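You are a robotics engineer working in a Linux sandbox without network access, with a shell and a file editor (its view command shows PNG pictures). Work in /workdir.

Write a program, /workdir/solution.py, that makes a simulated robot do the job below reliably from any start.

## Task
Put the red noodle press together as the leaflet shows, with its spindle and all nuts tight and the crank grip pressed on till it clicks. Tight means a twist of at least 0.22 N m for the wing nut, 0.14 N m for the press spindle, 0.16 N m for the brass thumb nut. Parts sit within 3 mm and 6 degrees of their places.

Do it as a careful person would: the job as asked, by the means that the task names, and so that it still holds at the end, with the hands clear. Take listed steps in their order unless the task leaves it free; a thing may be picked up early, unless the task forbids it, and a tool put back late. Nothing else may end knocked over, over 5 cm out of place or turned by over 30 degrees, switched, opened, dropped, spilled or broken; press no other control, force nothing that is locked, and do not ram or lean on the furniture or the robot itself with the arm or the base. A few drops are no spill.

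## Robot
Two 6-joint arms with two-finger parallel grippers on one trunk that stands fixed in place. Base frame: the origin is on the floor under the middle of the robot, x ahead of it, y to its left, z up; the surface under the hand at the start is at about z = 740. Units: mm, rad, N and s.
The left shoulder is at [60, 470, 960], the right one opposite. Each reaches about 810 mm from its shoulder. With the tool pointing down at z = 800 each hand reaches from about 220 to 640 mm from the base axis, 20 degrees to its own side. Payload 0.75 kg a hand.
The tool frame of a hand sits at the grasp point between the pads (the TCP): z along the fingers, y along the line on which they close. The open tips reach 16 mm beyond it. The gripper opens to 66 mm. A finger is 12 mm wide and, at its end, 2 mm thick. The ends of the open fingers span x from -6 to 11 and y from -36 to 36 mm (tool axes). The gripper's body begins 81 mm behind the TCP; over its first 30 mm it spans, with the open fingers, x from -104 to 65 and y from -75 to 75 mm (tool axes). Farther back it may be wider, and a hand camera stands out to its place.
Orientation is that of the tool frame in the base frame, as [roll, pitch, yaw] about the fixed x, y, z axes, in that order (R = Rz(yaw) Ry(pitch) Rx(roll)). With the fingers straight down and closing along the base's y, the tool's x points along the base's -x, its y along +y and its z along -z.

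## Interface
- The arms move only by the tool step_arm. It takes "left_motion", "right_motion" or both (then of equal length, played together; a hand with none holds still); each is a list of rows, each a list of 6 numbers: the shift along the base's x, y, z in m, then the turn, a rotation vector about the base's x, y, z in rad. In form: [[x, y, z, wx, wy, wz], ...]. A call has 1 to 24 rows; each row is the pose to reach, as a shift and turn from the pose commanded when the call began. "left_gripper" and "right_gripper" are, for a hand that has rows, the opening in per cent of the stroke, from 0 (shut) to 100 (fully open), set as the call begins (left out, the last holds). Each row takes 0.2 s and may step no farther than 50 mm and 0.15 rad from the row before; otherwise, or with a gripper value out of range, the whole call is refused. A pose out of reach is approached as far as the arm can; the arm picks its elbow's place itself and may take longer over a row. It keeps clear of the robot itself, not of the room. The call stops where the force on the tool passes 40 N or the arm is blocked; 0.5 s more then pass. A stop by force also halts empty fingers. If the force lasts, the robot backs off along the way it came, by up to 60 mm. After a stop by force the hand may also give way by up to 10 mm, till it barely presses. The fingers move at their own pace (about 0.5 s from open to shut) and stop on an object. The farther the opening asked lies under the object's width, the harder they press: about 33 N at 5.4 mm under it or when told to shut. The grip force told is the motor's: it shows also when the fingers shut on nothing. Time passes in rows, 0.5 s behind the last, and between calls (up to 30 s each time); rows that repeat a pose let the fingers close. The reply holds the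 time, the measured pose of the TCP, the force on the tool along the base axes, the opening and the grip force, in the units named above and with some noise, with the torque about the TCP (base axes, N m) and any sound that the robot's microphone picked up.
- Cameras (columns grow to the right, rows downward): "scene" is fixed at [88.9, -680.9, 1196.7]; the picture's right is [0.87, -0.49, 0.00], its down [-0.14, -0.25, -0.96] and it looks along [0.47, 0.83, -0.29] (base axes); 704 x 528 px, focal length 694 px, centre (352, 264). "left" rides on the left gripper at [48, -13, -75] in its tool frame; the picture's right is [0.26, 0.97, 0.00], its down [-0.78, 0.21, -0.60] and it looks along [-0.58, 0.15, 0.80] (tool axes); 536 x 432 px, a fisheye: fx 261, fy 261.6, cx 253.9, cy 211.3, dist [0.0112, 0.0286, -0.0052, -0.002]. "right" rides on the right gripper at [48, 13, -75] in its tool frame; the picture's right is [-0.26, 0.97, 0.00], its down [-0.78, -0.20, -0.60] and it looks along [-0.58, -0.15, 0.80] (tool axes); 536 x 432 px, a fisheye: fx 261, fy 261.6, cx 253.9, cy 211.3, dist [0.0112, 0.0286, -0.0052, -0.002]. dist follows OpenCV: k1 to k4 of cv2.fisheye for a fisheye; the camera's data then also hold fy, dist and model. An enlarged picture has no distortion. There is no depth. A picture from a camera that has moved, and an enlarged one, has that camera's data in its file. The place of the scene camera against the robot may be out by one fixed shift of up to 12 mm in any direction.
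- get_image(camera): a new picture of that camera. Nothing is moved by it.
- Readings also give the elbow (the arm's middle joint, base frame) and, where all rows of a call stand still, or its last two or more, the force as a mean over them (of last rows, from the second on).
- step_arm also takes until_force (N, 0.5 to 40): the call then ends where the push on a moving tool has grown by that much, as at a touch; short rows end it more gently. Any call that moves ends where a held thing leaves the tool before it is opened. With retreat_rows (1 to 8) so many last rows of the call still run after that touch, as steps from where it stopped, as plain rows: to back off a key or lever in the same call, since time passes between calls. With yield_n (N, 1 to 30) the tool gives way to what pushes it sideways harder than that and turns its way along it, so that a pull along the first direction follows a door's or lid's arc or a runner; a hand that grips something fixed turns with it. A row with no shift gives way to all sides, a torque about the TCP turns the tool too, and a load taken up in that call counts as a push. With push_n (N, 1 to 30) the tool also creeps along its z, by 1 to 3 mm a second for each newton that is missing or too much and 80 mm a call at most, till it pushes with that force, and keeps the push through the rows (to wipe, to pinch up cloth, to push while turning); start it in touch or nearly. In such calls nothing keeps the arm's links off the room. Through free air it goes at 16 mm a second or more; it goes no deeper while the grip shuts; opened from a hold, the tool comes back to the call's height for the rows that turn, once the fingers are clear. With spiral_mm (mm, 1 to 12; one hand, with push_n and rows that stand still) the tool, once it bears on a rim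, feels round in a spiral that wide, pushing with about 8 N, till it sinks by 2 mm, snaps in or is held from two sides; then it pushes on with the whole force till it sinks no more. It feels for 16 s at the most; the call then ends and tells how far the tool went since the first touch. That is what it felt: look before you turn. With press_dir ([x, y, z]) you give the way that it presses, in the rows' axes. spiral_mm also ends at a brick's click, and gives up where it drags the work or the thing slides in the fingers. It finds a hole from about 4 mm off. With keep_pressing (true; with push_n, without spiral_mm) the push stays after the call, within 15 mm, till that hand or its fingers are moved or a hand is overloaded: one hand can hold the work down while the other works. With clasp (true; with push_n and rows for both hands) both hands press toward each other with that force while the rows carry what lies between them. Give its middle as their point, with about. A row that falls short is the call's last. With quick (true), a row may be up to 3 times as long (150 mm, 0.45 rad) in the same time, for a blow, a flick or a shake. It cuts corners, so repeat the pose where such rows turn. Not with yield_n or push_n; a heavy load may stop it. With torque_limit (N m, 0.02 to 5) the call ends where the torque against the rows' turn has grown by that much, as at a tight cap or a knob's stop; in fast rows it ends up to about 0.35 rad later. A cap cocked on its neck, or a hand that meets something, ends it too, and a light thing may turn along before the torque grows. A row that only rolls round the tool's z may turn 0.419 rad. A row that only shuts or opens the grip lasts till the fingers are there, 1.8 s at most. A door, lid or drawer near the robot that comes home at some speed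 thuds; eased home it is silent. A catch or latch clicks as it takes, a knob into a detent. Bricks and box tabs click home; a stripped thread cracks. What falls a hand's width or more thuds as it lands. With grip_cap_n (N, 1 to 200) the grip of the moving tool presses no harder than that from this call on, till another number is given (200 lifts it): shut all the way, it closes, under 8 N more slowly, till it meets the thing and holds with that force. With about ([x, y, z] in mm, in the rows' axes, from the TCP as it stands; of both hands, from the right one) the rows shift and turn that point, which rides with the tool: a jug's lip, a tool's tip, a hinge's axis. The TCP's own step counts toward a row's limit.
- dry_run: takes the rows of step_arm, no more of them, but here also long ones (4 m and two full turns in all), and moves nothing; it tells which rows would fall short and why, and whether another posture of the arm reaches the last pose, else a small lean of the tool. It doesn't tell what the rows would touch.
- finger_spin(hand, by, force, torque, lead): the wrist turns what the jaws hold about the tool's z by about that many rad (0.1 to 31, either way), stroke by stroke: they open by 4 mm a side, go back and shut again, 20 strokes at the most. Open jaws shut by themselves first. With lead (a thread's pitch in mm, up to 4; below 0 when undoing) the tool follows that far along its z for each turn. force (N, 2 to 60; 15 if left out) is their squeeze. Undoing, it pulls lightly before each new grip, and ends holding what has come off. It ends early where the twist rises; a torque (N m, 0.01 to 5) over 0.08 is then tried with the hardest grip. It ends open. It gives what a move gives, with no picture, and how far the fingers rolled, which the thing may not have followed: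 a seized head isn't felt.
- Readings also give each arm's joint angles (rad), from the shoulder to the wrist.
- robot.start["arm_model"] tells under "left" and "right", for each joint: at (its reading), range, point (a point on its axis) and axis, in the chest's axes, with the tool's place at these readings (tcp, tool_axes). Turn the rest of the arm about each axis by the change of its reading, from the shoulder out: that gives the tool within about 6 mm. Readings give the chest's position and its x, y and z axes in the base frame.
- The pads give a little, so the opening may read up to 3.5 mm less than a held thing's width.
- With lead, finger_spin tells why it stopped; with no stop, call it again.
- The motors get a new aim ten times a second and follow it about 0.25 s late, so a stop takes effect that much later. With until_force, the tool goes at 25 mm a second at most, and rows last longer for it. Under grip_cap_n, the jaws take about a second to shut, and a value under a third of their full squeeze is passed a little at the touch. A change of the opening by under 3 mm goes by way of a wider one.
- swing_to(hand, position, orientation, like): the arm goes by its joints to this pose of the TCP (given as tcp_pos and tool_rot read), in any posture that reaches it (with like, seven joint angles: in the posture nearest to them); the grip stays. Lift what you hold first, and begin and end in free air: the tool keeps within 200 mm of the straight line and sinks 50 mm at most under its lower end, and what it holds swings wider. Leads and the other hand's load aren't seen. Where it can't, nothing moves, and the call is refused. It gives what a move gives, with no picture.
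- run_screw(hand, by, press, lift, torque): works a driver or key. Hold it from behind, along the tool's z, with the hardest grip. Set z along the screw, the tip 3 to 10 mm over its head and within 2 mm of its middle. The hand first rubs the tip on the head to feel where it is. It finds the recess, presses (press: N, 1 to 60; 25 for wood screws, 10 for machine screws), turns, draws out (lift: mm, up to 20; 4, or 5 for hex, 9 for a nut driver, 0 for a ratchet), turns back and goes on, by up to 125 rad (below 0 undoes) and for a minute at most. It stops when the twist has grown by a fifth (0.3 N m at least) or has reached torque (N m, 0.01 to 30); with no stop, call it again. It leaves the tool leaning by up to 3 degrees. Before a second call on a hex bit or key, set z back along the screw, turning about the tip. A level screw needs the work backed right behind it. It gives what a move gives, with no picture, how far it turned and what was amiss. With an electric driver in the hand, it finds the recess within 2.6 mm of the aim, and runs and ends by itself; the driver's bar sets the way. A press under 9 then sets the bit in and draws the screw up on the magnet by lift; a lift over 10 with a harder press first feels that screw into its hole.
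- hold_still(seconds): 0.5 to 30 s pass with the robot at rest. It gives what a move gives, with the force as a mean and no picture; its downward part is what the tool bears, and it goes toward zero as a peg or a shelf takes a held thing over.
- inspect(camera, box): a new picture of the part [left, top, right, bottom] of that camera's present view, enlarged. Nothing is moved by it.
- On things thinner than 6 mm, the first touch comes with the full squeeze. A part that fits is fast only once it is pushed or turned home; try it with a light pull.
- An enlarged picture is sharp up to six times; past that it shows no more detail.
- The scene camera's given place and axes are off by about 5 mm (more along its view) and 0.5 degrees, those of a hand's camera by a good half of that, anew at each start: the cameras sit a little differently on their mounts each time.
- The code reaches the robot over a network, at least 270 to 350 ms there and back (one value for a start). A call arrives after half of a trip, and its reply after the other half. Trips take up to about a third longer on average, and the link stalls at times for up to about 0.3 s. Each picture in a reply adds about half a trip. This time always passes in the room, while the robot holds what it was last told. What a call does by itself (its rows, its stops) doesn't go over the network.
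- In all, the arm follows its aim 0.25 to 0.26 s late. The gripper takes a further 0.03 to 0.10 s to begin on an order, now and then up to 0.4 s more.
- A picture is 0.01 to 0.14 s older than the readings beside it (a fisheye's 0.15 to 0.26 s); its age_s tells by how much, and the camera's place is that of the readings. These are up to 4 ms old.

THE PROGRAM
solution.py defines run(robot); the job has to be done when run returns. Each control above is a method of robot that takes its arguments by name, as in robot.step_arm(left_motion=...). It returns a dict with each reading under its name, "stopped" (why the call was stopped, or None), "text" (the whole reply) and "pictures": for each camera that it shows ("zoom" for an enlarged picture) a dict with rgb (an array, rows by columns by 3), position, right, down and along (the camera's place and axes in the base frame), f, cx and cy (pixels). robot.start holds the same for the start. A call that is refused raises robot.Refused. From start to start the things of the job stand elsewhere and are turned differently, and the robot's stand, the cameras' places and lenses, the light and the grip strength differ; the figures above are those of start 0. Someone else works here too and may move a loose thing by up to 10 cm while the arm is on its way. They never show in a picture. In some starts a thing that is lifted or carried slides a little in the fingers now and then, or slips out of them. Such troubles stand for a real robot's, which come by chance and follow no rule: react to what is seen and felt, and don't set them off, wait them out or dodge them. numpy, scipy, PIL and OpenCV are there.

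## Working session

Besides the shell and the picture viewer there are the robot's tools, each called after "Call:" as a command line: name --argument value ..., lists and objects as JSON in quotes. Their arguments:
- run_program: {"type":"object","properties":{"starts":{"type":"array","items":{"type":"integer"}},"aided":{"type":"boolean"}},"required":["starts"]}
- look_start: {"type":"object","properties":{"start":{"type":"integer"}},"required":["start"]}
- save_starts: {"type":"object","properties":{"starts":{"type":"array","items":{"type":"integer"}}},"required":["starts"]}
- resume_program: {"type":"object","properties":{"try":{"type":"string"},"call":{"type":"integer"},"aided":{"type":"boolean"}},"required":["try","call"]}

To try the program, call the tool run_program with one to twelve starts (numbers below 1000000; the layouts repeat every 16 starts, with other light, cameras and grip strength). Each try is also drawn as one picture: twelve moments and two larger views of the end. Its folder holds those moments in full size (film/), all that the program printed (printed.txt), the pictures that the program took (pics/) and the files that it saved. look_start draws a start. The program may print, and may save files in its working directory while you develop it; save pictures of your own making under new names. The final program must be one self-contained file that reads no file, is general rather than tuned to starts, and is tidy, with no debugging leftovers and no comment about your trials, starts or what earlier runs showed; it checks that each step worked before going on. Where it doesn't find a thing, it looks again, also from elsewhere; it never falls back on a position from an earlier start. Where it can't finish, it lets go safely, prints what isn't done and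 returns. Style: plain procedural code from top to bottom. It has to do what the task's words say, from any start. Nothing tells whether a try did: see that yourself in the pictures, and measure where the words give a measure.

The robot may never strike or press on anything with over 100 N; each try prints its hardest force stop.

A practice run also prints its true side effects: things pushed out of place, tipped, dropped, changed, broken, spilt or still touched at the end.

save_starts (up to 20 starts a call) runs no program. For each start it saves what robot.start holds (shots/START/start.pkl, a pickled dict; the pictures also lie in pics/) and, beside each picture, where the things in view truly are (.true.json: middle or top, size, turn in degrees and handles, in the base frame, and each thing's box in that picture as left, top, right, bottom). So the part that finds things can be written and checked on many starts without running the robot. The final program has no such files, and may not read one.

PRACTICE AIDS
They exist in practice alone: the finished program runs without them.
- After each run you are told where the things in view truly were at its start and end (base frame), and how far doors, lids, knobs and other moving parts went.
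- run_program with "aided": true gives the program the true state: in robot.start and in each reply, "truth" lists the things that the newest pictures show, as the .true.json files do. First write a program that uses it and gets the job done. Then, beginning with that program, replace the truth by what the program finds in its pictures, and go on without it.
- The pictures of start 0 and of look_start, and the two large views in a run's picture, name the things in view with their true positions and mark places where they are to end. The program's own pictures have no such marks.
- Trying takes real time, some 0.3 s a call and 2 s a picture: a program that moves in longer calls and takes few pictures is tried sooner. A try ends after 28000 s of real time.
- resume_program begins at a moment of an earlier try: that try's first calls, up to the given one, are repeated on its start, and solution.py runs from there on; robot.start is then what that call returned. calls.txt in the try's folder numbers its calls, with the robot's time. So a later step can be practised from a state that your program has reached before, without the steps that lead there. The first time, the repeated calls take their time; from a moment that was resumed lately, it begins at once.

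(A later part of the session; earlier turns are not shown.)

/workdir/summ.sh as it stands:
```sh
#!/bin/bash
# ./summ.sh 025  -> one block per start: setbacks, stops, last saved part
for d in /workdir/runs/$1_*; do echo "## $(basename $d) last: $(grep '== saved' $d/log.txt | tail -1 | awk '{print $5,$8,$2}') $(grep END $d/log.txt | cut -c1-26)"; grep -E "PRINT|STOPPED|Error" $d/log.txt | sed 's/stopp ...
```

Call:
run_program --starts '[144,145,146,147,148,149,150,152,153,156,158,159]'

```text
start 144: the program ran to its end; ended at 2032 s after 913 calls; force stops 0; side effects: none; picture: runs/031_start144/film.png
truly, at the start (base frame, mm): blue catch sieve middle [325.0, 9.0, 748.0], turned -79.0 degrees; brass noodle die middle [335.0, 213.0, 754.0], turned -142.0 degrees; orange sealing ring middle [622.0, 34.0, 743.0], turned -49.0 degrees; steel dough barrel middle [520.0, 233.0, 777.0], turned -99.0 degrees; white piston middle [522.0, 313.0, 757.0], turned 45.0 degrees; red cross head middle [341.0, 312.0, 750.0], turned 2.0 degrees; black hand wheel middle [558.0, -96.0, 755.0], turned 12.0 degrees; wing nut middle [432.0, 132.0, 751.0], turned 20.0 degrees; wing nut middle [448.0, -55.0, 751.0], turned -21.0 degrees; press spindle middle [451.0, -118.0, 811.0], turned -90.0 degrees; brass thumb nut middle [410.0, 203.0, 750.0], turned 5.0 degrees; wooden crank grip middle [269.0, 251.0, 758.0], turned 124.0 degrees; green cracker tub middle [331.0, -227.0, 774.0], turned -101.0 degrees; blue cracker tub middle [426.0, -227.0, 774.0], turned -83.0 degrees; red cracker tub middle [331.0, -315.0, 774.0], turned -110.0 degrees; yellow cracker tub middle [426.0, -315.0, 774.0], turned -92.0 degrees
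truly, at the end (base frame, mm): blue catch sieve middle [485.0, 76.0, 756.0], turned -90.0 degrees; brass noodle die middle [512.0, 77.0, 820.0], turned 15.0 degrees; orange sealing ring middle [512.0, 76.0, 825.0], turned -66.0 degrees; steel dough barrel middle [512.0, 76.0, 866.0], turned -109.0 degrees; white piston middle [512.0, 77.0, 901.0], turned -63.0 degrees; red cross head middle [512.0, 76.0, 950.0], turned 90.0 degrees; black hand wheel middle [512.0, 76.0, 1033.0], turned 110.0 degrees; wing nut middle [511.0, 19.0, 967.0], turned -29.0 degrees; wing nut middle [511.0, 135.0, 967.0], turned -25.0 degrees; press spindle middle [512.0, 76.0, 987.0], turned -71.0 degrees; brass thumb nut middle [512.0, 76.0, 1050.0], turned 146.0 degrees; wooden crank grip middle [498.0, 114.0, 1047.0], turned -115.0 degrees; brown carton left bottom flap middle [324.0, -460.0, 748.0], turned to 0.0 degrees (shut 90.0, open 0.0); brown carton front bottom flap middle [320.0, -495.0, 742.0], turned to 0.0 degrees (shut 90.0, open 0.0); red cracker tub middle [331.0, -315.0, 774.0], turned -110.0 degrees; brown carton left wall middle [406.0, -460.0, 748.0], turned to 2.0 degrees (shut 90.0, open 0.0)
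truly, parts that move: brown carton left bottom flap turns from 90 (shut) to 0 (open) degrees: 0 at the start, 0 to 0 on the way, 0 at the end; brown carton front bottom flap turns from 90 (shut) to 0 (open) degrees: 0 at the start, 0 to 0 on the way, 0 at the end; brown carton left wall turns from 90 (shut) to 0 (open) degrees: 2 at the start, 2 to 2 on the way, 2 at the end
The noodle press is put together.

start 145: the program ran to its end; ended at 1994 s after 913 calls; force stops 0; side effects: none; picture: runs/031_start145/film.png
truly, at the start (base frame, mm): blue catch sieve middle [335.0, -55.0, 749.0], turned -3.0 degrees; brass noodle die middle [425.0, 70.0, 754.0], turned 25.0 degrees; orange sealing ring middle [249.0, 127.0, 743.0], turned -136.0 degrees; steel dough barrel middle [550.0, 162.0, 777.0], turned 57.0 degrees; white piston middle [621.0, 53.0, 757.0], turned -17.0 degrees; red cross head middle [335.0, 204.0, 750.0], turned 1.0 degrees; black hand wheel middle [577.0, -208.0, 755.0], turned -122.0 degrees; wing nut middle [310.0, -156.0, 751.0], turned -51.0 degrees; wing nut middle [335.0, 51.0, 751.0], turned 131.0 degrees; press spindle middle [451.0, -218.0, 811.0], turned -90.0 degrees; brass thumb nut middle [409.0, -108.0, 750.0], turned 55.0 degrees; wooden crank grip middle [624.0, 136.0, 758.0], turned 84.0 degrees; green cracker tub middle [331.0, -327.0, 774.0], turned -101.0 degrees; blue cracker tub middle [426.0, -327.0, 774.0], turned -83.0 degrees; red cracker tub middle [331.0, -415.0, 774.0], turned -110.0 degrees; purple cracker tub middle [521.0, -327.0, 774.0], turned -65.0 degrees
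truly, at the end (base frame, mm): blue catch sieve middle [485.0, -22.0, 756.0], turned -90.0 degrees; brass noodle die middle [512.0, -23.0, 820.0], turned 5.0 degrees; orange sealing ring middle [512.0, -23.0, 825.0], turned 105.0 degrees; steel dough barrel middle [512.0, -24.0, 866.0], turned 37.0 degrees; white piston middle [513.0, -24.0, 901.0], turned 32.0 degrees; red cross head middle [511.0, -24.0, 950.0], turned 89.0 degrees; black hand wheel middle [511.0, -24.0, 1033.0], turned -54.0 degrees; wing nut middle [511.0, 35.0, 967.0], turned -27.0 degrees; wing nut middle [511.0, -81.0, 967.0], turned 60.0 degrees; press spindle middle [511.0, -24.0, 987.0], turned -141.0 degrees; brass thumb nut middle [511.0, -24.0, 1050.0], turned 161.0 degrees; wooden crank grip middle [535.0, -57.0, 1047.0], turned -31.0 degrees; red cracker tub middle [331.0, -415.0, 774.0], turned -110.0 degrees; green cracker tub middle [331.0, -327.0, 774.0], turned -101.0 degrees; yellow cracker tub middle [426.0, -415.0, 774.0], turned -92.0 degrees; brown carton left bottom flap middle [324.0, -560.0, 748.0], turned to 0.0 degrees (shut 90.0, open 0.0)
truly, parts that move: brown carton left bottom flap turns from 90 (shut) to 0 (open) degrees: 0 at the start, 0 to 0 on the way, 0 at the end
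The noodle press is put together.

start 146: the program ran to its end; ended at 1062 s after 408 calls; force stops 0; side effects: sp spindle is still touched; picture: runs/031_start146/film.png
truly, at the start (base frame, mm): blue catch sieve middle [359.0, -6.0, 748.0], turned -80.0 degrees; brass noodle die middle [313.0, 191.0, 754.0], turned -10.0 degrees; orange sealing ring middle [383.0, 97.0, 743.0], turned 42.0 degrees; steel dough barrel middle [602.0, 260.0, 777.0], turned -154.0 degrees; white piston middle [453.0, 250.0, 757.0], turned -32.0 degrees; red cross head middle [329.0, 283.0, 750.0], turned -2.0 degrees; black hand wheel middle [541.0, -111.0, 755.0], turned 162.0 degrees; wing nut middle [318.0, -130.0, 751.0], turned 100.0 degrees; wing nut middle [642.0, 40.0, 751.0], turned 51.0 degrees; press spindle middle [451.0, -118.0, 811.0], turned -90.0 degrees; brass thumb nut middle [593.0, 186.0, 750.0], turned -60.0 degrees; wooden crank grip middle [457.0, -49.0, 758.0], turned 103.0 degrees; green cracker tub middle [331.0, -227.0, 774.0], turned -101.0 degrees; blue cracker tub middle [426.0, -227.0, 774.0], turned -83.0 degrees; red cracker tub middle [331.0, -315.0, 774.0], turned -110.0 degrees; yellow cracker tub middle [426.0, -315.0, 774.0], turned -92.0 degrees
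truly, at the end (base frame, mm): blue catch sieve middle [485.0, 76.0, 756.0], turned -90.0 degrees; brass noodle die middle [511.0, 76.0, 820.0], turned -81.0 degrees; orange sealing ring middle [512.0, 76.0, 825.0], turned 0.0 degrees; steel dough barrel middle [512.0, 76.0, 866.0], turned -164.0 degrees; white piston middle [513.0, 76.0, 901.0], turned -134.0 degrees; red cross head middle [511.0, 76.0, 950.0], turned -90.0 degrees; black hand wheel middle [541.0, -111.0, 755.0], turned 162.0 degrees; wing nut middle [318.0, -130.0, 751.0], turned 100.0 degrees; wing nut middle [646.0, -62.0, 751.0], turned 59.0 degrees; press spindle middle [452.0, -114.0, 852.0], turned -105.0 degrees; brass thumb nut middle [593.0, 186.0, 750.0], turned -60.0 degrees; wooden crank grip middle [457.0, -49.0, 758.0], turned 103.0 degrees; blue cracker tub middle [426.0, -227.0, 774.0], turned -83.0 degrees; purple cracker tub middle [521.0, -227.0, 774.0], turned -65.0 degrees; green cracker tub middle [331.0, -227.0, 774.0], turned -101.0 degrees; yellow cracker tub middle [426.0, -315.0, 774.0], turned -92.0 degrees
truly, parts that move: brown carton left bottom flap turns from 90 (shut) to 0 (open) degrees: 0 at the start, 0 to 0 on the way, 0 at the end; brown carton front bottom flap turns from 90 (shut) to 0 (open) degrees: 0 at the start, 0 to 0 on the way, 0 at the end; brown carton left wall turns from 90 (shut) to 0 (open) degrees: 2 at the start, 2 to 2 on the way, 2 at the end
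^^^^^^^^^^^^^^^^^^^^^
RuntimeError: gave up: wing nut 1: the spindle doesn't go back into its block

start 147: the program ran to its end; ended at 2221 s after 1022 calls; force stops 0; side effects: none; picture: runs/031_start147/film.png
truly, at the start (base frame, mm): blue catch sieve middle [322.0, 3.0, 748.0], turned 99.0 degrees; brass noodle die middle [308.0, 105.0, 754.0], turned -147.0 degrees; orange sealing ring middle [442.0, 127.0, 743.0], turned -91.0 degrees; steel dough barrel middle [348.0, -140.0, 777.0], turned 115.0 degrees; white piston middle [621.0, 18.0, 757.0], turned -139.0 degrees; red cross head middle [568.0, 155.0, 750.0], turned -153.0 degrees; black hand wheel middle [596.0, -220.0, 755.0], turned -89.0 degrees; wing nut middle [633.0, -71.0, 751.0], turned -170.0 degrees; wing nut middle [322.0, -200.0, 751.0], turned -180.0 degrees; press spindle middle [451.0, -218.0, 811.0], turned -90.0 degrees; brass thumb nut middle [432.0, 25.0, 750.0], turned 90.0 degrees; wooden crank grip middle [421.0, -117.0, 758.0], turned 154.0 degrees; green cracker tub middle [331.0, -327.0, 774.0], turned -101.0 degrees; blue cracker tub middle [426.0, -327.0, 774.0], turned -83.0 degrees; red cracker tub middle [331.0, -415.0, 774.0], turned -110.0 degrees; yellow cracker tub middle [426.0, -415.0, 774.0], turned -92.0 degrees
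truly, at the end (base frame, mm): blue catch sieve middle [485.0, -23.0, 756.0], turned -90.0 degrees; brass noodle die middle [512.0, -23.0, 820.0], turned 101.0 degrees; orange sealing ring middle [512.0, -22.0, 825.0], turned -135.0 degrees; steel dough barrel middle [512.0, -23.0, 866.0], turned 170.0 degrees; white piston middle [512.0, -24.0, 901.0], turned -69.0 degrees; red cross head middle [511.0, -23.0, 950.0], turned 89.0 degrees; black hand wheel middle [511.0, -23.0, 1033.0], turned -139.0 degrees; wing nut middle [511.0, -81.0, 967.0], turned -149.0 degrees; wing nut middle [511.0, 35.0, 967.0], turned -118.0 degrees; press spindle middle [511.0, -23.0, 987.0], turned -141.0 degrees; brass thumb nut middle [511.0, -23.0, 1050.0], turned 170.0 degrees; wooden crank grip middle [480.0, -49.0, 1047.0], turned -106.0 degrees; red cracker tub middle [331.0, -415.0, 774.0], turned -110.0 degrees; green cracker tub middle [331.0, -327.0, 774.0], turned -101.0 degrees; yellow cracker tub middle [426.0, -415.0, 774.0], turned -92.0 degrees; brown carton left bottom flap middle [324.0, -560.0, 748.0], turned to 0.0 degrees (shut 90.0, open 0.0)
truly, parts that move: brown carton left bottom flap turns from 90 (shut) to 0 (open) degrees: 0 at the start, 0 to 0 on the way, 0 at the end
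The noodle press is put together.

start 148: the program ran to its end; ended at 2146 s after 1053 calls; force stops 0; side effects: none; picture: runs/031_start148/film.png
truly, at the start (base frame, mm): blue catch sieve middle [305.0, 82.0, 748.0], turned 17.0 degrees; brass noodle die middle [642.0, 143.0, 754.0], turned 156.0 degrees; orange sealing ring middle [410.0, 54.0, 743.0], turned 30.0 degrees; steel dough barrel middle [587.0, 230.0, 777.0], turned 95.0 degrees; white piston middle [493.0, 176.0, 757.0], turned 33.0 degrees; red cross head middle [455.0, 259.0, 750.0], turned 7.0 degrees; black hand wheel middle [613.0, -159.0, 755.0], turned 117.0 degrees; wing nut middle [375.0, -127.0, 751.0], turned -96.0 degrees; wing nut middle [488.0, -94.0, 751.0], turned -84.0 degrees; press spindle middle [501.0, -168.0, 811.0], turned -90.0 degrees; brass thumb nut middle [423.0, -54.0, 750.0], turned 53.0 degrees; wooden crank grip middle [399.0, -195.0, 758.0], turned -68.0 degrees; green cracker tub middle [381.0, -277.0, 774.0], turned -101.0 degrees; blue cracker tub middle [476.0, -277.0, 774.0], turned -83.0 degrees; red cracker tub middle [381.0, -365.0, 774.0], turned -110.0 degrees
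truly, at the end (base frame, mm): blue catch sieve middle [535.0, 28.0, 756.0], turned -92.0 degrees; brass noodle die middle [562.0, 27.0, 820.0], turned -165.0 degrees; orange sealing ring middle [562.0, 27.0, 825.0], turned 1.0 degrees; steel dough barrel middle [561.0, 27.0, 866.0], turned 55.0 degrees; white piston middle [562.0, 27.0, 901.0], turned -16.0 degrees; red cross head middle [561.0, 26.0, 950.0], turned -89.0 degrees; black hand wheel middle [560.0, 26.0, 1033.0], turned -40.0 degrees; wing nut middle [561.0, -31.0, 967.0], turned -7.0 degrees; wing nut middle [561.0, 85.0, 967.0], turned -13.0 degrees; press spindle middle [561.0, 26.0, 987.0], turned -129.0 degrees; brass thumb nut middle [561.0, 26.0, 1050.0], turned 46.0 degrees; wooden crank grip middle [591.0, 0.0, 1047.0], turned 32.0 degrees; red cracker tub middle [381.0, -365.0, 774.0], turned -110.0 degrees; brown carton left bottom flap middle [374.0, -510.0, 748.0], turned to 0.0 degrees (shut 90.0, open 0.0); brown carton front bottom flap middle [370.0, -545.0, 742.0], turned to 0.0 degrees (shut 90.0, open 0.0); green cracker tub middle [381.0, -277.0, 774.0], turned -101.0 degrees
truly, parts that move: brown carton left bottom flap turns from 90 (shut) to 0 (open) degrees: 0 at the start, 0 to 0 on the way, 0 at the end; brown carton front bottom flap turns from 90 (shut) to 0 (open) degrees: 0 at the start, 0 to 0 on the way, 0 at the end
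The noodle press is put together.

start 149: the program ran to its end; ended at 2112 s after 1003 calls; force stops 0; side effects: none; picture: runs/031_start149/film.png
truly, at the start (base frame, mm): blue catch sieve middle [343.0, 90.0, 748.0], turned -16.0 degrees; brass noodle die middle [318.0, 219.0, 754.0], turned 157.0 degrees; orange sealing ring middle [640.0, 143.0, 743.0], turned -172.0 degrees; steel dough barrel middle [490.0, 241.0, 777.0], turned 75.0 degrees; white piston middle [395.0, 201.0, 757.0], turned -179.0 degrees; red cross head middle [350.0, 305.0, 750.0], turned 1.0 degrees; black hand wheel middle [622.0, -61.0, 755.0], turned 30.0 degrees; wing nut middle [361.0, -31.0, 751.0], turned 151.0 degrees; wing nut middle [439.0, 95.0, 751.0], turned 160.0 degrees; press spindle middle [451.0, -118.0, 811.0], turned -90.0 degrees; brass thumb nut middle [633.0, 78.0, 750.0], turned -107.0 degrees; wooden crank grip middle [450.0, -56.0, 758.0], turned 18.0 degrees; green cracker tub middle [331.0, -227.0, 774.0], turned -101.0 degrees; blue cracker tub middle [426.0, -227.0, 774.0], turned -83.0 degrees; red cracker tub middle [331.0, -315.0, 774.0], turned -110.0 degrees; yellow cracker tub middle [426.0, -315.0, 774.0], turned -92.0 degrees
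truly, at the end (base frame, mm): blue catch sieve middle [485.0, 75.0, 756.0], turned -89.0 degrees; brass noodle die middle [512.0, 76.0, 820.0], turned 86.0 degrees; orange sealing ring middle [511.0, 76.0, 825.0], turned -104.0 degrees; steel dough barrel middle [512.0, 76.0, 866.0], turned 45.0 degrees; white piston middle [513.0, 76.0, 901.0], turned -148.0 degrees; red cross head middle [512.0, 76.0, 950.0], turned -90.0 degrees; black hand wheel middle [511.0, 76.0, 1033.0], turned -52.0 degrees; wing nut middle [511.0, 19.0, 967.0], turned 143.0 degrees; wing nut middle [511.0, 135.0, 967.0], turned 156.0 degrees; press spindle middle [512.0, 76.0, 987.0], turned -51.0 degrees; brass thumb nut middle [512.0, 76.0, 1050.0], turned -39.0 degrees; wooden crank grip middle [536.0, 44.0, 1047.0], turned 88.0 degrees; brown carton left bottom flap middle [324.0, -460.0, 748.0], turned to 0.0 degrees (shut 90.0, open 0.0); brown carton front bottom flap middle [320.0, -495.0, 742.0], turned to 0.0 degrees (shut 90.0, open 0.0); red cracker tub middle [331.0, -315.0, 774.0], turned -110.0 degrees; brown carton left wall middle [406.0, -460.0, 748.0], turned to 2.0 degrees (shut 90.0, open 0.0)
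truly, parts that move: brown carton left bottom flap turns from 90 (shut) to 0 (open) degrees: 0 at the start, 0 to 0 on the way, 0 at the end; brown carton front bottom flap turns from 90 (shut) to 0 (open) degrees: 0 at the start, 0 to 0 on the way, 0 at the end; brown carton left wall turns from 90 (shut) to 0 (open) degrees: 2 at the start, 2 to 2 on the way, 2 at the end
The noodle press is put together.

start 150: the program ran to its end; ended at 2118 s after 987 calls; force stops 0; side effects: none; picture: runs/031_start150/film.png
truly, at the start (base frame, mm): blue catch sieve middle [347.0, 53.0, 749.0], turned -19.0 degrees; brass noodle die middle [336.0, 193.0, 754.0], turned -88.0 degrees; orange sealing ring middle [334.0, 310.0, 743.0], turned -149.0 degrees; steel dough barrel middle [423.0, 231.0, 777.0], turned 47.0 degrees; white piston middle [601.0, 194.0, 757.0], turned 89.0 degrees; red cross head middle [259.0, 272.0, 750.0], turned 87.0 degrees; black hand wheel middle [592.0, -104.0, 755.0], turned 163.0 degrees; wing nut middle [311.0, -148.0, 751.0], turned -58.0 degrees; wing nut middle [430.0, -38.0, 751.0], turned 108.0 degrees; press spindle middle [451.0, -118.0, 811.0], turned -90.0 degrees; brass thumb nut middle [311.0, -61.0, 750.0], turned -41.0 degrees; wooden crank grip middle [605.0, 19.0, 758.0], turned -7.0 degrees; green cracker tub middle [331.0, -227.0, 774.0], turned -101.0 degrees; blue cracker tub middle [426.0, -227.0, 774.0], turned -83.0 degrees; red cracker tub middle [331.0, -315.0, 774.0], turned -110.0 degrees; yellow cracker tub middle [426.0, -315.0, 774.0], turned -92.0 degrees
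truly, at the end (base frame, mm): blue catch sieve middle [485.0, 76.0, 756.0], turned -90.0 degrees; brass noodle die middle [511.0, 76.0, 820.0], turned -158.0 degrees; orange sealing ring middle [511.0, 76.0, 825.0], turned -39.0 degrees; steel dough barrel middle [512.0, 76.0, 866.0], turned -173.0 degrees; white piston middle [512.0, 75.0, 901.0], turned 79.0 degrees; red cross head middle [512.0, 76.0, 950.0], turned -90.0 degrees; black hand wheel middle [512.0, 76.0, 1033.0], turned -46.0 degrees; wing nut middle [511.0, 135.0, 967.0], turned -52.0 degrees; wing nut middle [511.0, 19.0, 967.0], turned 128.0 degrees; press spindle middle [512.0, 76.0, 987.0], turned -49.0 degrees; brass thumb nut middle [512.0, 76.0, 1050.0], turned 69.0 degrees; wooden crank grip middle [540.0, 47.0, 1047.0], turned -9.0 degrees; brown carton left bottom flap middle [324.0, -460.0, 748.0], turned to 0.0 degrees (shut 90.0, open 0.0); brown carton front bottom flap middle [320.0, -495.0, 742.0], turned to 0.0 degrees (shut 90.0, open 0.0); red cracker tub middle [331.0, -315.0, 774.0], turned -110.0 degrees; brown carton left wall middle [406.0, -460.0, 748.0], turned to 2.0 degrees (shut 90.0, open 0.0)
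truly, parts that move: brown carton left bottom flap turns from 90 (shut) to 0 (open) degrees: 0 at the start, 0 to 0 on the way, 0 at the end; brown carton front bottom flap turns from 90 (shut) to 0 (open) degrees: 0 at the start, 0 to 0 on the way, 0 at the end; brown carton left wall turns from 90 (shut) to 0 (open) degrees: 2 at the start, 2 to 2 on the way, 2 at the end
The noodle press is put together.

start 152: the program ran to its end; ended at 1924 s after 781 calls; force stops 0; side effects: none; picture: runs/031_start152/film.png
truly, at the start (base frame, mm): blue catch sieve middle [303.0, 156.0, 749.0], turned 9.0 degrees; brass noodle die middle [308.0, 284.0, 754.0], turned 88.0 degrees; orange sealing ring middle [402.0, 171.0, 743.0], turned -64.0 degrees; steel dough barrel middle [597.0, 312.0, 777.0], turned -160.0 degrees; white piston middle [619.0, 424.0, 757.0], turned 126.0 degrees; red cross head middle [359.0, 362.0, 750.0], turned -12.0 degrees; black hand wheel middle [591.0, -20.0, 755.0], turned -172.0 degrees; wing nut middle [596.0, 165.0, 751.0], turned -99.0 degrees; wing nut middle [385.0, 261.0, 751.0], turned -132.0 degrees; press spindle middle [451.0, -18.0, 811.0], turned -90.0 degrees; brass thumb nut middle [370.0, 26.0, 750.0], turned -54.0 degrees; wooden crank grip middle [380.0, -34.0, 758.0], turned 65.0 degrees; green cracker tub middle [331.0, -127.0, 774.0], turned -101.0 degrees; blue cracker tub middle [426.0, -127.0, 774.0], turned -83.0 degrees; red cracker tub middle [331.0, -215.0, 774.0], turned -110.0 degrees; yellow cracker tub middle [426.0, -215.0, 774.0], turned -92.0 degrees
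truly, at the end (base frame, mm): blue catch sieve middle [485.0, 176.0, 756.0], turned -90.0 degrees; brass noodle die middle [512.0, 177.0, 820.0], turned -114.0 degrees; orange sealing ring middle [512.0, 176.0, 825.0], turned 37.0 degrees; steel dough barrel middle [511.0, 176.0, 866.0], turned -75.0 degrees; white piston middle [512.0, 175.0, 901.0], turned 8.0 degrees; red cross head middle [510.0, 176.0, 950.0], turned -90.0 degrees; black hand wheel middle [510.0, 176.0, 1033.0], turned 29.0 degrees; wing nut middle [511.0, 119.0, 967.0], turned -53.0 degrees; wing nut middle [511.0, 235.0, 967.0], turned 132.0 degrees; press spindle middle [510.0, 176.0, 987.0], turned -58.0 degrees; brass thumb nut middle [510.0, 176.0, 1050.0], turned 67.0 degrees; wooden crank grip middle [545.0, 196.0, 1047.0], turned -16.0 degrees; brown carton back bottom flap middle [320.0, -545.0, 751.0], turned to 0.0 degrees (shut 90.0, open 0.0); brown carton front bottom flap middle [320.0, -395.0, 742.0], turned to 0.0 degrees (shut 90.0, open 0.0); brown carton left bottom flap middle [324.0, -360.0, 748.0], turned to 0.0 degrees (shut 90.0, open 0.0); brown carton back wall middle [406.0, -545.0, 751.0], turned to 178.0 degrees (shut 90.0, open 0.0)
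truly, parts that move: brown carton back bottom flap turns from 90 (shut) to 0 (open) degrees: 0 at the start, 0 to 0 on the way, 0 at the end; brown carton front bottom flap turns from 90 (shut) to 0 (open) degrees: 0 at the start, 0 to 0 on the way, 0 at the end; brown carton left bottom flap turns from 90 (shut) to 0 (open) degrees: 0 at the start, 0 to 0 on the way, 0 at the end; brown carton back wall turns from 90 (shut) to 0 (open) degrees: 178 at the start, 178 to 178 on the way, 178 at the end
The noodle press is put together.

start 153: the program ran to its end; ended at 1673 s after 683 calls; force stops 0; side effects: none; picture: runs/031_start153/film.png
truly, at the start (base frame, mm): blue catch sieve middle [302.0, 239.0, 748.0], turned -171.0 degrees; brass noodle die middle [403.0, 291.0, 754.0], turned 151.0 degrees; orange sealing ring middle [602.0, 195.0, 743.0], turned -28.0 degrees; steel dough barrel middle [620.0, 306.0, 777.0], turned 113.0 degrees; white piston middle [541.0, 330.0, 757.0], turned -77.0 degrees; red cross head middle [370.0, 388.0, 750.0], turned -17.0 degrees; black hand wheel middle [561.0, 15.0, 755.0], turned -19.0 degrees; wing nut middle [289.0, 47.0, 751.0], turned 50.0 degrees; wing nut middle [381.0, 114.0, 751.0], turned -41.0 degrees; press spindle middle [451.0, -18.0, 811.0], turned -90.0 degrees; brass thumb nut middle [345.0, -22.0, 750.0], turned -4.0 degrees; wooden crank grip middle [366.0, 64.0, 758.0], turned -42.0 degrees; green cracker tub middle [331.0, -127.0, 774.0], turned -101.0 degrees; blue cracker tub middle [426.0, -127.0, 774.0], turned -83.0 degrees; red cracker tub middle [331.0, -215.0, 774.0], turned -110.0 degrees; yellow cracker tub middle [426.0, -215.0, 774.0], turned -92.0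 degrees
truly, at the end (base frame, mm): blue catch sieve middle [485.0, 178.0, 756.0], turned -90.0 degrees; brass noodle die middle [512.0, 177.0, 820.0], turned -67.0 degrees; orange sealing ring middle [512.0, 177.0, 825.0], turned 58.0 degrees; steel dough barrel middle [512.0, 176.0, 866.0], turned -157.0 degrees; white piston middle [512.0, 177.0, 901.0], turned -77.0 degrees; red cross head middle [510.0, 178.0, 950.0], turned -90.0 degrees; black hand wheel middle [511.0, 178.0, 1033.0], turned 101.0 degrees; wing nut middle [511.0, 235.0, 967.0], turned 122.0 degrees; wing nut middle [511.0, 119.0, 967.0], turned -53.0 degrees; press spindle middle [510.0, 178.0, 987.0], turned -80.0 degrees; brass thumb nut middle [510.0, 178.0, 1050.0], turned 14.0 degrees; wooden crank grip middle [503.0, 218.0, 1047.0], turned -90.0 degrees; brown carton back bottom flap middle [320.0, -545.0, 751.0], turned to 0.0 degrees (shut 90.0, open 0.0); brown carton front bottom flap middle [320.0, -395.0, 742.0], turned to 0.0 degrees (shut 90.0, open 0.0); brown carton left bottom flap middle [324.0, -360.0, 748.0], turned to 0.0 degrees (shut 90.0, open 0.0); brown carton back wall middle [406.0, -545.0, 751.0], turned to 178.0 degrees (shut 90.0, open 0.0)
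truly, parts that move: brown carton back bottom flap turns from 90 (shut) to 0 (open) degrees: 0 at the start, 0 to 0 on the way, 0 at the end; brown carton front bottom flap turns from 90 (shut) to 0 (open) degrees: 0 at the start, 0 to 0 on the way, 0 at the end; brown carton left bottom flap turns from 90 (shut) to 0 (open) degrees: 0 at the start, 0 to 0 on the way, 0 at the end; brown carton back wall turns from 90 (shut) to 0 (open) degrees: 178 at the start, 178 to 178 on the way, 178 at the end
The noodle press is put together.

start 156: the program ran to its end; ended at 2381 s after 927 calls; force stops 0; side effects: none; picture: runs/031_start156/film.png
truly, at the start (base frame, mm): blue catch sieve middle [248.0, 252.0, 749.0], turned 7.0 degrees; brass noodle die middle [358.0, 285.0, 754.0], turned -175.0 degrees; orange sealing ring middle [557.0, 167.0, 743.0], turned -164.0 degrees; steel dough barrel middle [569.0, 312.0, 777.0], turned -137.0 degrees; white piston middle [410.0, 381.0, 757.0], turned 95.0 degrees; red cross head middle [316.0, 442.0, 750.0], turned 0.0 degrees; black hand wheel middle [525.0, 53.0, 755.0], turned -96.0 degrees; wing nut middle [320.0, 68.0, 751.0], turned 18.0 degrees; wing nut middle [267.0, 121.0, 751.0], turned 136.0 degrees; press spindle middle [401.0, 32.0, 811.0], turned -90.0 degrees; brass thumb nut middle [360.0, 205.0, 750.0], turned 174.0 degrees; wooden crank grip middle [346.0, 372.0, 758.0], turned -100.0 degrees; green cracker tub middle [281.0, -77.0, 774.0], turned -101.0 degrees; blue cracker tub middle [376.0, -77.0, 774.0], turned -83.0 degrees; red cracker tub middle [281.0, -165.0, 774.0], turned -110.0 degrees; yellow cracker tub middle [376.0, -165.0, 774.0], turned -92.0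 degrees
truly, at the end (base frame, mm): blue catch sieve middle [435.0, 226.0, 756.0], turned -89.0 degrees; brass noodle die middle [462.0, 228.0, 820.0], turned 105.0 degrees; orange sealing ring middle [462.0, 227.0, 825.0], turned 35.0 degrees; steel dough barrel middle [462.0, 228.0, 866.0], turned -46.0 degrees; white piston middle [462.0, 227.0, 901.0], turned 115.0 degrees; red cross head middle [461.0, 226.0, 950.0], turned -90.0 degrees; black hand wheel middle [462.0, 226.0, 1033.0], turned 152.0 degrees; wing nut middle [461.0, 169.0, 967.0], turned -51.0 degrees; wing nut middle [461.0, 285.0, 967.0], turned -59.0 degrees; press spindle middle [461.0, 226.0, 987.0], turned -28.0 degrees; brass thumb nut middle [461.0, 226.0, 1050.0], turned 99.0 degrees; wooden crank grip middle [426.0, 245.0, 1047.0], turned 142.0 degrees; brown carton back bottom flap middle [270.0, -495.0, 751.0], turned to 0.0 degrees (shut 90.0, open 0.0); brown carton back wall middle [356.0, -495.0, 751.0], turned to 178.0 degrees (shut 90.0, open 0.0); brown carton front bottom flap middle [270.0, -345.0, 742.0], turned to 0.0 degrees (shut 90.0, open 0.0); brown carton left bottom flap middle [274.0, -310.0, 748.0], turned to 0.0 degrees (shut 90.0, open 0.0)
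truly, parts that move: brown carton back bottom flap turns from 90 (shut) to 0 (open) degrees: 0 at the start, 0 to 0 on the way, 0 at the end; brown carton back wall turns from 90 (shut) to 0 (open) degrees: 178 at the start, 178 to 178 on the way, 178 at the end; brown carton front bottom flap turns from 90 (shut) to 0 (open) degrees: 0 at the start, 0 to 0 on the way, 0 at the end; brown carton back top flap turns from 90 (shut) to 0 (open) degrees: 0 at the start, 0 to 0 on the way, 0 at the end; brown carton left bottom flap turns from 90 (shut) to 0 (open) degrees: 0 at the start, 0 to 0 on the way, 0 at the end
The noodle press is put together.

start 158: the program ran to its end; ended at 2109 s after 974 calls; force stops 0; side effects: none; picture: runs/031_start158/film.png
truly, at the start (base frame, mm): blue catch sieve middle [321.0, -40.0, 748.0], turned -13.0 degrees; brass noodle die middle [307.0, 114.0, 754.0], turned -149.0 degrees; orange sealing ring middle [408.0, 130.0, 743.0], turned 138.0 degrees; steel dough barrel middle [499.0, 219.0, 777.0], turned 122.0 degrees; white piston middle [600.0, 146.0, 757.0], turned -8.0 degrees; red cross head middle [374.0, 240.0, 750.0], turned 3.0 degrees; black hand wheel middle [567.0, -135.0, 755.0], turned 24.0 degrees; wing nut middle [346.0, -186.0, 751.0], turned -125.0 degrees; wing nut middle [458.0, -90.0, 751.0], turned 171.0 degrees; press spindle middle [451.0, -168.0, 811.0], turned -90.0 degrees; brass thumb nut middle [403.0, -73.0, 750.0], turned -74.0 degrees; wooden crank grip middle [416.0, -218.0, 758.0], turned -12.0 degrees; green cracker tub middle [331.0, -277.0, 774.0], turned -101.0 degrees; blue cracker tub middle [426.0, -277.0, 774.0], turned -83.0 degrees; red cracker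 tub middle [331.0, -365.0, 774.0], turned -110.0 degrees; purple cracker tub middle [521.0, -277.0, 774.0], turned -65.0 degrees
truly, at the end (base frame, mm): blue catch sieve middle [485.0, 29.0, 756.0], turned -92.0 degrees; brass noodle die middle [512.0, 27.0, 820.0], turned 21.0 degrees; orange sealing ring middle [512.0, 27.0, 825.0], turned 82.0 degrees; steel dough barrel middle [512.0, 26.0, 866.0], turned 73.0 degrees; white piston middle [512.0, 26.0, 901.0], turned 63.0 degrees; red cross head middle [512.0, 28.0, 950.0], turned 90.0 degrees; black hand wheel middle [512.0, 28.0, 1033.0], turned -47.0 degrees; wing nut middle [511.0, 85.0, 967.0], turned -145.0 degrees; wing nut middle [511.0, -31.0, 967.0], turned -122.0 degrees; press spindle middle [512.0, 28.0, 987.0], turned 39.0 degrees; brass thumb nut middle [512.0, 28.0, 1050.0], turned -99.0 degrees; wooden crank grip middle [539.0, -2.0, 1047.0], turned -137.0 degrees; red cracker tub middle [331.0, -365.0, 774.0], turned -110.0 degrees; brown carton left bottom flap middle [324.0, -510.0, 748.0], turned to 0.0 degrees (shut 90.0, open 0.0); brown carton front bottom flap middle [320.0, -545.0, 742.0], turned to 0.0 degrees (shut 90.0, open 0.0); yellow cracker tub middle [426.0, -365.0, 774.0], turned -92.0 degrees
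truly, parts that move: brown carton left bottom flap turns from 90 (shut) to 0 (open) degrees: 0 at the start, 0 to 0 on the way, 0 at the end; brown carton front bottom flap turns from 90 (shut) to 0 (open) degrees: 0 at the start, 0 to 0 on the way, 0 at the end
The noodle press is put together.

start 159: the program ran to its end; ended at 1769 s after 721 calls; force stops 0; side effects: none; picture: runs/031_start159/film.png
truly, at the start (base frame, mm): blue catch sieve middle [389.0, 189.0, 748.0], turned -94.0 degrees; brass noodle die middle [350.0, 384.0, 754.0], turned 54.0 degrees; orange sealing ring middle [567.0, 395.0, 743.0], turned -163.0 degrees; steel dough barrel middle [621.0, 177.0, 777.0], turned 7.0 degrees; white piston middle [466.0, 340.0, 757.0], turned -42.0 degrees; red cross head middle [635.0, 305.0, 750.0], turned 89.0 degrees; black hand wheel middle [583.0, 44.0, 755.0], turned 148.0 degrees; wing nut middle [313.0, 79.0, 751.0], turned 80.0 degrees; wing nut middle [560.0, -46.0, 751.0], turned 164.0 degrees; press spindle middle [451.0, -18.0, 811.0], turned -90.0 degrees; brass thumb nut middle [411.0, 111.0, 750.0], turned -172.0 degrees; wooden crank grip middle [286.0, 166.0, 758.0], turned -164.0 degrees; green cracker tub middle [331.0, -127.0, 774.0], turned -101.0 degrees; blue cracker tub middle [426.0, -127.0, 774.0], turned -83.0 degrees; red cracker tub middle [331.0, -215.0, 774.0], turned -110.0 degrees; yellow cracker tub middle [426.0, -215.0, 774.0], turned -92.0 degrees
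truly, at the end (base frame, mm): blue catch sieve middle [485.0, 176.0, 756.0], turned -90.0 degrees; brass noodle die middle [512.0, 177.0, 820.0], turned -56.0 degrees; orange sealing ring middle [512.0, 177.0, 825.0], turned 146.0 degrees; steel dough barrel middle [512.0, 176.0, 866.0], turned 86.0 degrees; white piston middle [513.0, 176.0, 901.0], turned -32.0 degrees; red cross head middle [512.0, 176.0, 950.0], turned 90.0 degrees; black hand wheel middle [512.0, 176.0, 1033.0], turned 100.0 degrees; wing nut middle [511.0, 235.0, 967.0], turned 52.0 degrees; wing nut middle [511.0, 119.0, 967.0], turned 145.0 degrees; press spindle middle [512.0, 176.0, 987.0], turned -81.0 degrees; brass thumb nut middle [512.0, 176.0, 1050.0], turned 158.0 degrees; wooden crank grip middle [505.0, 216.0, 1047.0], turned -37.0 degrees; brown carton back bottom flap middle [320.0, -545.0, 751.0], turned to 0.0 degrees (shut 90.0, open 0.0); brown carton front bottom flap middle [320.0, -395.0, 742.0], turned to 0.0 degrees (shut 90.0, open 0.0); brown carton left bottom flap middle [324.0, -360.0, 748.0], turned to 0.0 degrees (shut 90.0, open 0.0); brown carton back wall middle [406.0, -545.0, 751.0], turned to 178.0 degrees (shut 90.0, open 0.0)
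truly, parts that move: brown carton back bottom flap turns from 90 (shut) to 0 (open) degrees: 0 at the start, 0 to 0 on the way, 0 at the end; brown carton front bottom flap turns from 90 (shut) to 0 (open) degrees: 0 at the start, 0 to 0 on the way, 0 at the end; brown carton left bottom flap turns from 90 (shut) to 0 (open) degrees: 0 at the start, 0 to 0 on the way, 0 at the end; brown carton back wall turns from 90 (shut) to 0 (open) degrees: 178 at the start, 178 to 178 on the way, 178 at the end; brown carton left wall turns from 90 (shut) to 0 (open) degrees: 2 at the start, 2 to 2 on the way, 2 at the end
The noodle press is put together.
```

```bash
cd /workdir; rm -rf src_031; cp -r src src_031; ./summ.sh 031 130 8 | grep -v "put together" | cut -c1-150
```

```text
## 031_start144 last: crankgrip 909 2019.4  913 2031.7 END cpu 229.37
 131  322.2 STOPPED  15 (right hand): the held thing left the tool
 131  322.2 PRINT ring: the right hand was stopped:  15 (right hand): the held thing left the tool
## 031_start145 last: crankgrip 909 1981.7  913 1994.2 END cpu 195.23
## 031_start146 last: crosshead 156 330.4     t = time.process_time(
 187  433.3 PRINT wing nut 1: the spindle sits askew in the fingers
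 210  498.6 PRINT wing nut 1: the spindle has shifted in the fingers
 212  500.0 PRINT wing nut 1: the spindle isn't seen in the fingers
 213  500.0 PRINT wing nut 1: the spindle isn't seen in the fingers
 408 1061.4 PRINT wing nut 1: the spindle doesn't go back into its block
    if DEV["said"].count(DEV["said"][-1]) >= DEV.get("patience", 5) or DEV["clock"] > 2900: raise RuntimeError("gave up: " + str(a
RuntimeError: gave up: wing nut 1: the spindle doesn't go back into its block
## 031_start147 last: crankgrip 1019 2209.1 1022 2220.3 END cpu 218.79
## 031_start148 last: crankgrip 1049 2132.0 1053 2145.2 END cpu 243.41
 663 1369.9 PRINT spindle: the wheel was no longer where it had been
## 031_start149 last: crankgrip 999 2098.3 1003 2112.1 END cpu 283.18
 193  415.5 PRINT wing nut 1: the fingers closed to 0 mm on the wing nut
## 031_start150 last: crankgrip 983 2104.6  987 2117.8 END cpu 264.19
 765 1639.5 PRINT thumb nut: the fingers closed to 0 mm on the thumb nut
## 031_start152 last: crankgrip 778 1910.6  781 1923.7 END cpu 385.77
 150  333.8 PRINT piston: the piston has shifted in the fingers
 151  333.8 PRINT piston: the piston isn't seen in the fingers
 152  333.8 PRINT piston: the piston isn't seen in the fingers
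 153  344.3 STOPPED  1 (left hand): the held thing left the tool
 153  344.3 PRINT piston: the left hand was stopped:  1 (left hand): the held thing left the tool
 362  921.5 PRINT wing nut 2: the spindle sits askew in the fingers
 519 1279.6 STOPPED  1 (left hand): the held thing left the tool
 519 1279.6 PRINT spindle: the left hand was stopped:  1 (left hand): the held thing left the tool
## 031_start153 last: crankgrip 679 1661.7  683 1672.9 END cpu 209.78
 144  346.4 PRINT ring: the ring sits askew in the fingers
## 031_start156 last: crankgrip 924 2369.7  927 2381.2 END cpu 232.43
 205  468.7 PRINT cross head: the cross head has shifted in the fingers
 714 1921.7 PRINT spindle: the spindle doesn't get tight
## 031_start158 last: crankgrip 969 2089.2  974 2109.3 END cpu 269.41
 687 1473.3 STOPPED  8 (left hand): the held thing left the tool
 687 1473.3 PRINT thumb nut: the left hand was stopped:  8 (left hand): the held thing left the tool
## 031_start159 last: crankgrip 717 1757.0  721 1768.8 END cpu 242.20
```

```bash
cd /workdir; pgrep -f mc.py; wc -l /tmp/mcA.txt /tmp/mcB.txt; grep -hE "FAIL|Error|Traceback" /tmp/mcA.txt /tmp/mcB.txt | sed -E 's/\[[0-9.a-z]*\]//g' | cut -c1-210
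```

```text
  192 /tmp/mcA.txt
  192 /tmp/mcB.txt
  384 total
2.2 wing nut 2 687s sp@l-30/63:12.7 wi(651,36) wi(638,10) wi(641,-19) sp@r-40/63:6.1 wi(643,-48) wi(631,-74) <wing nut 2 lying 142,-155> sp@r-40/63:8.2 wi(660,-81) wi(631,-84) wi(637,-92) wi(643,-101) wi(648,-1
9.1 wheel 1s <wheel moved 110,-145> FAIL no grip can bring the wheel to
```

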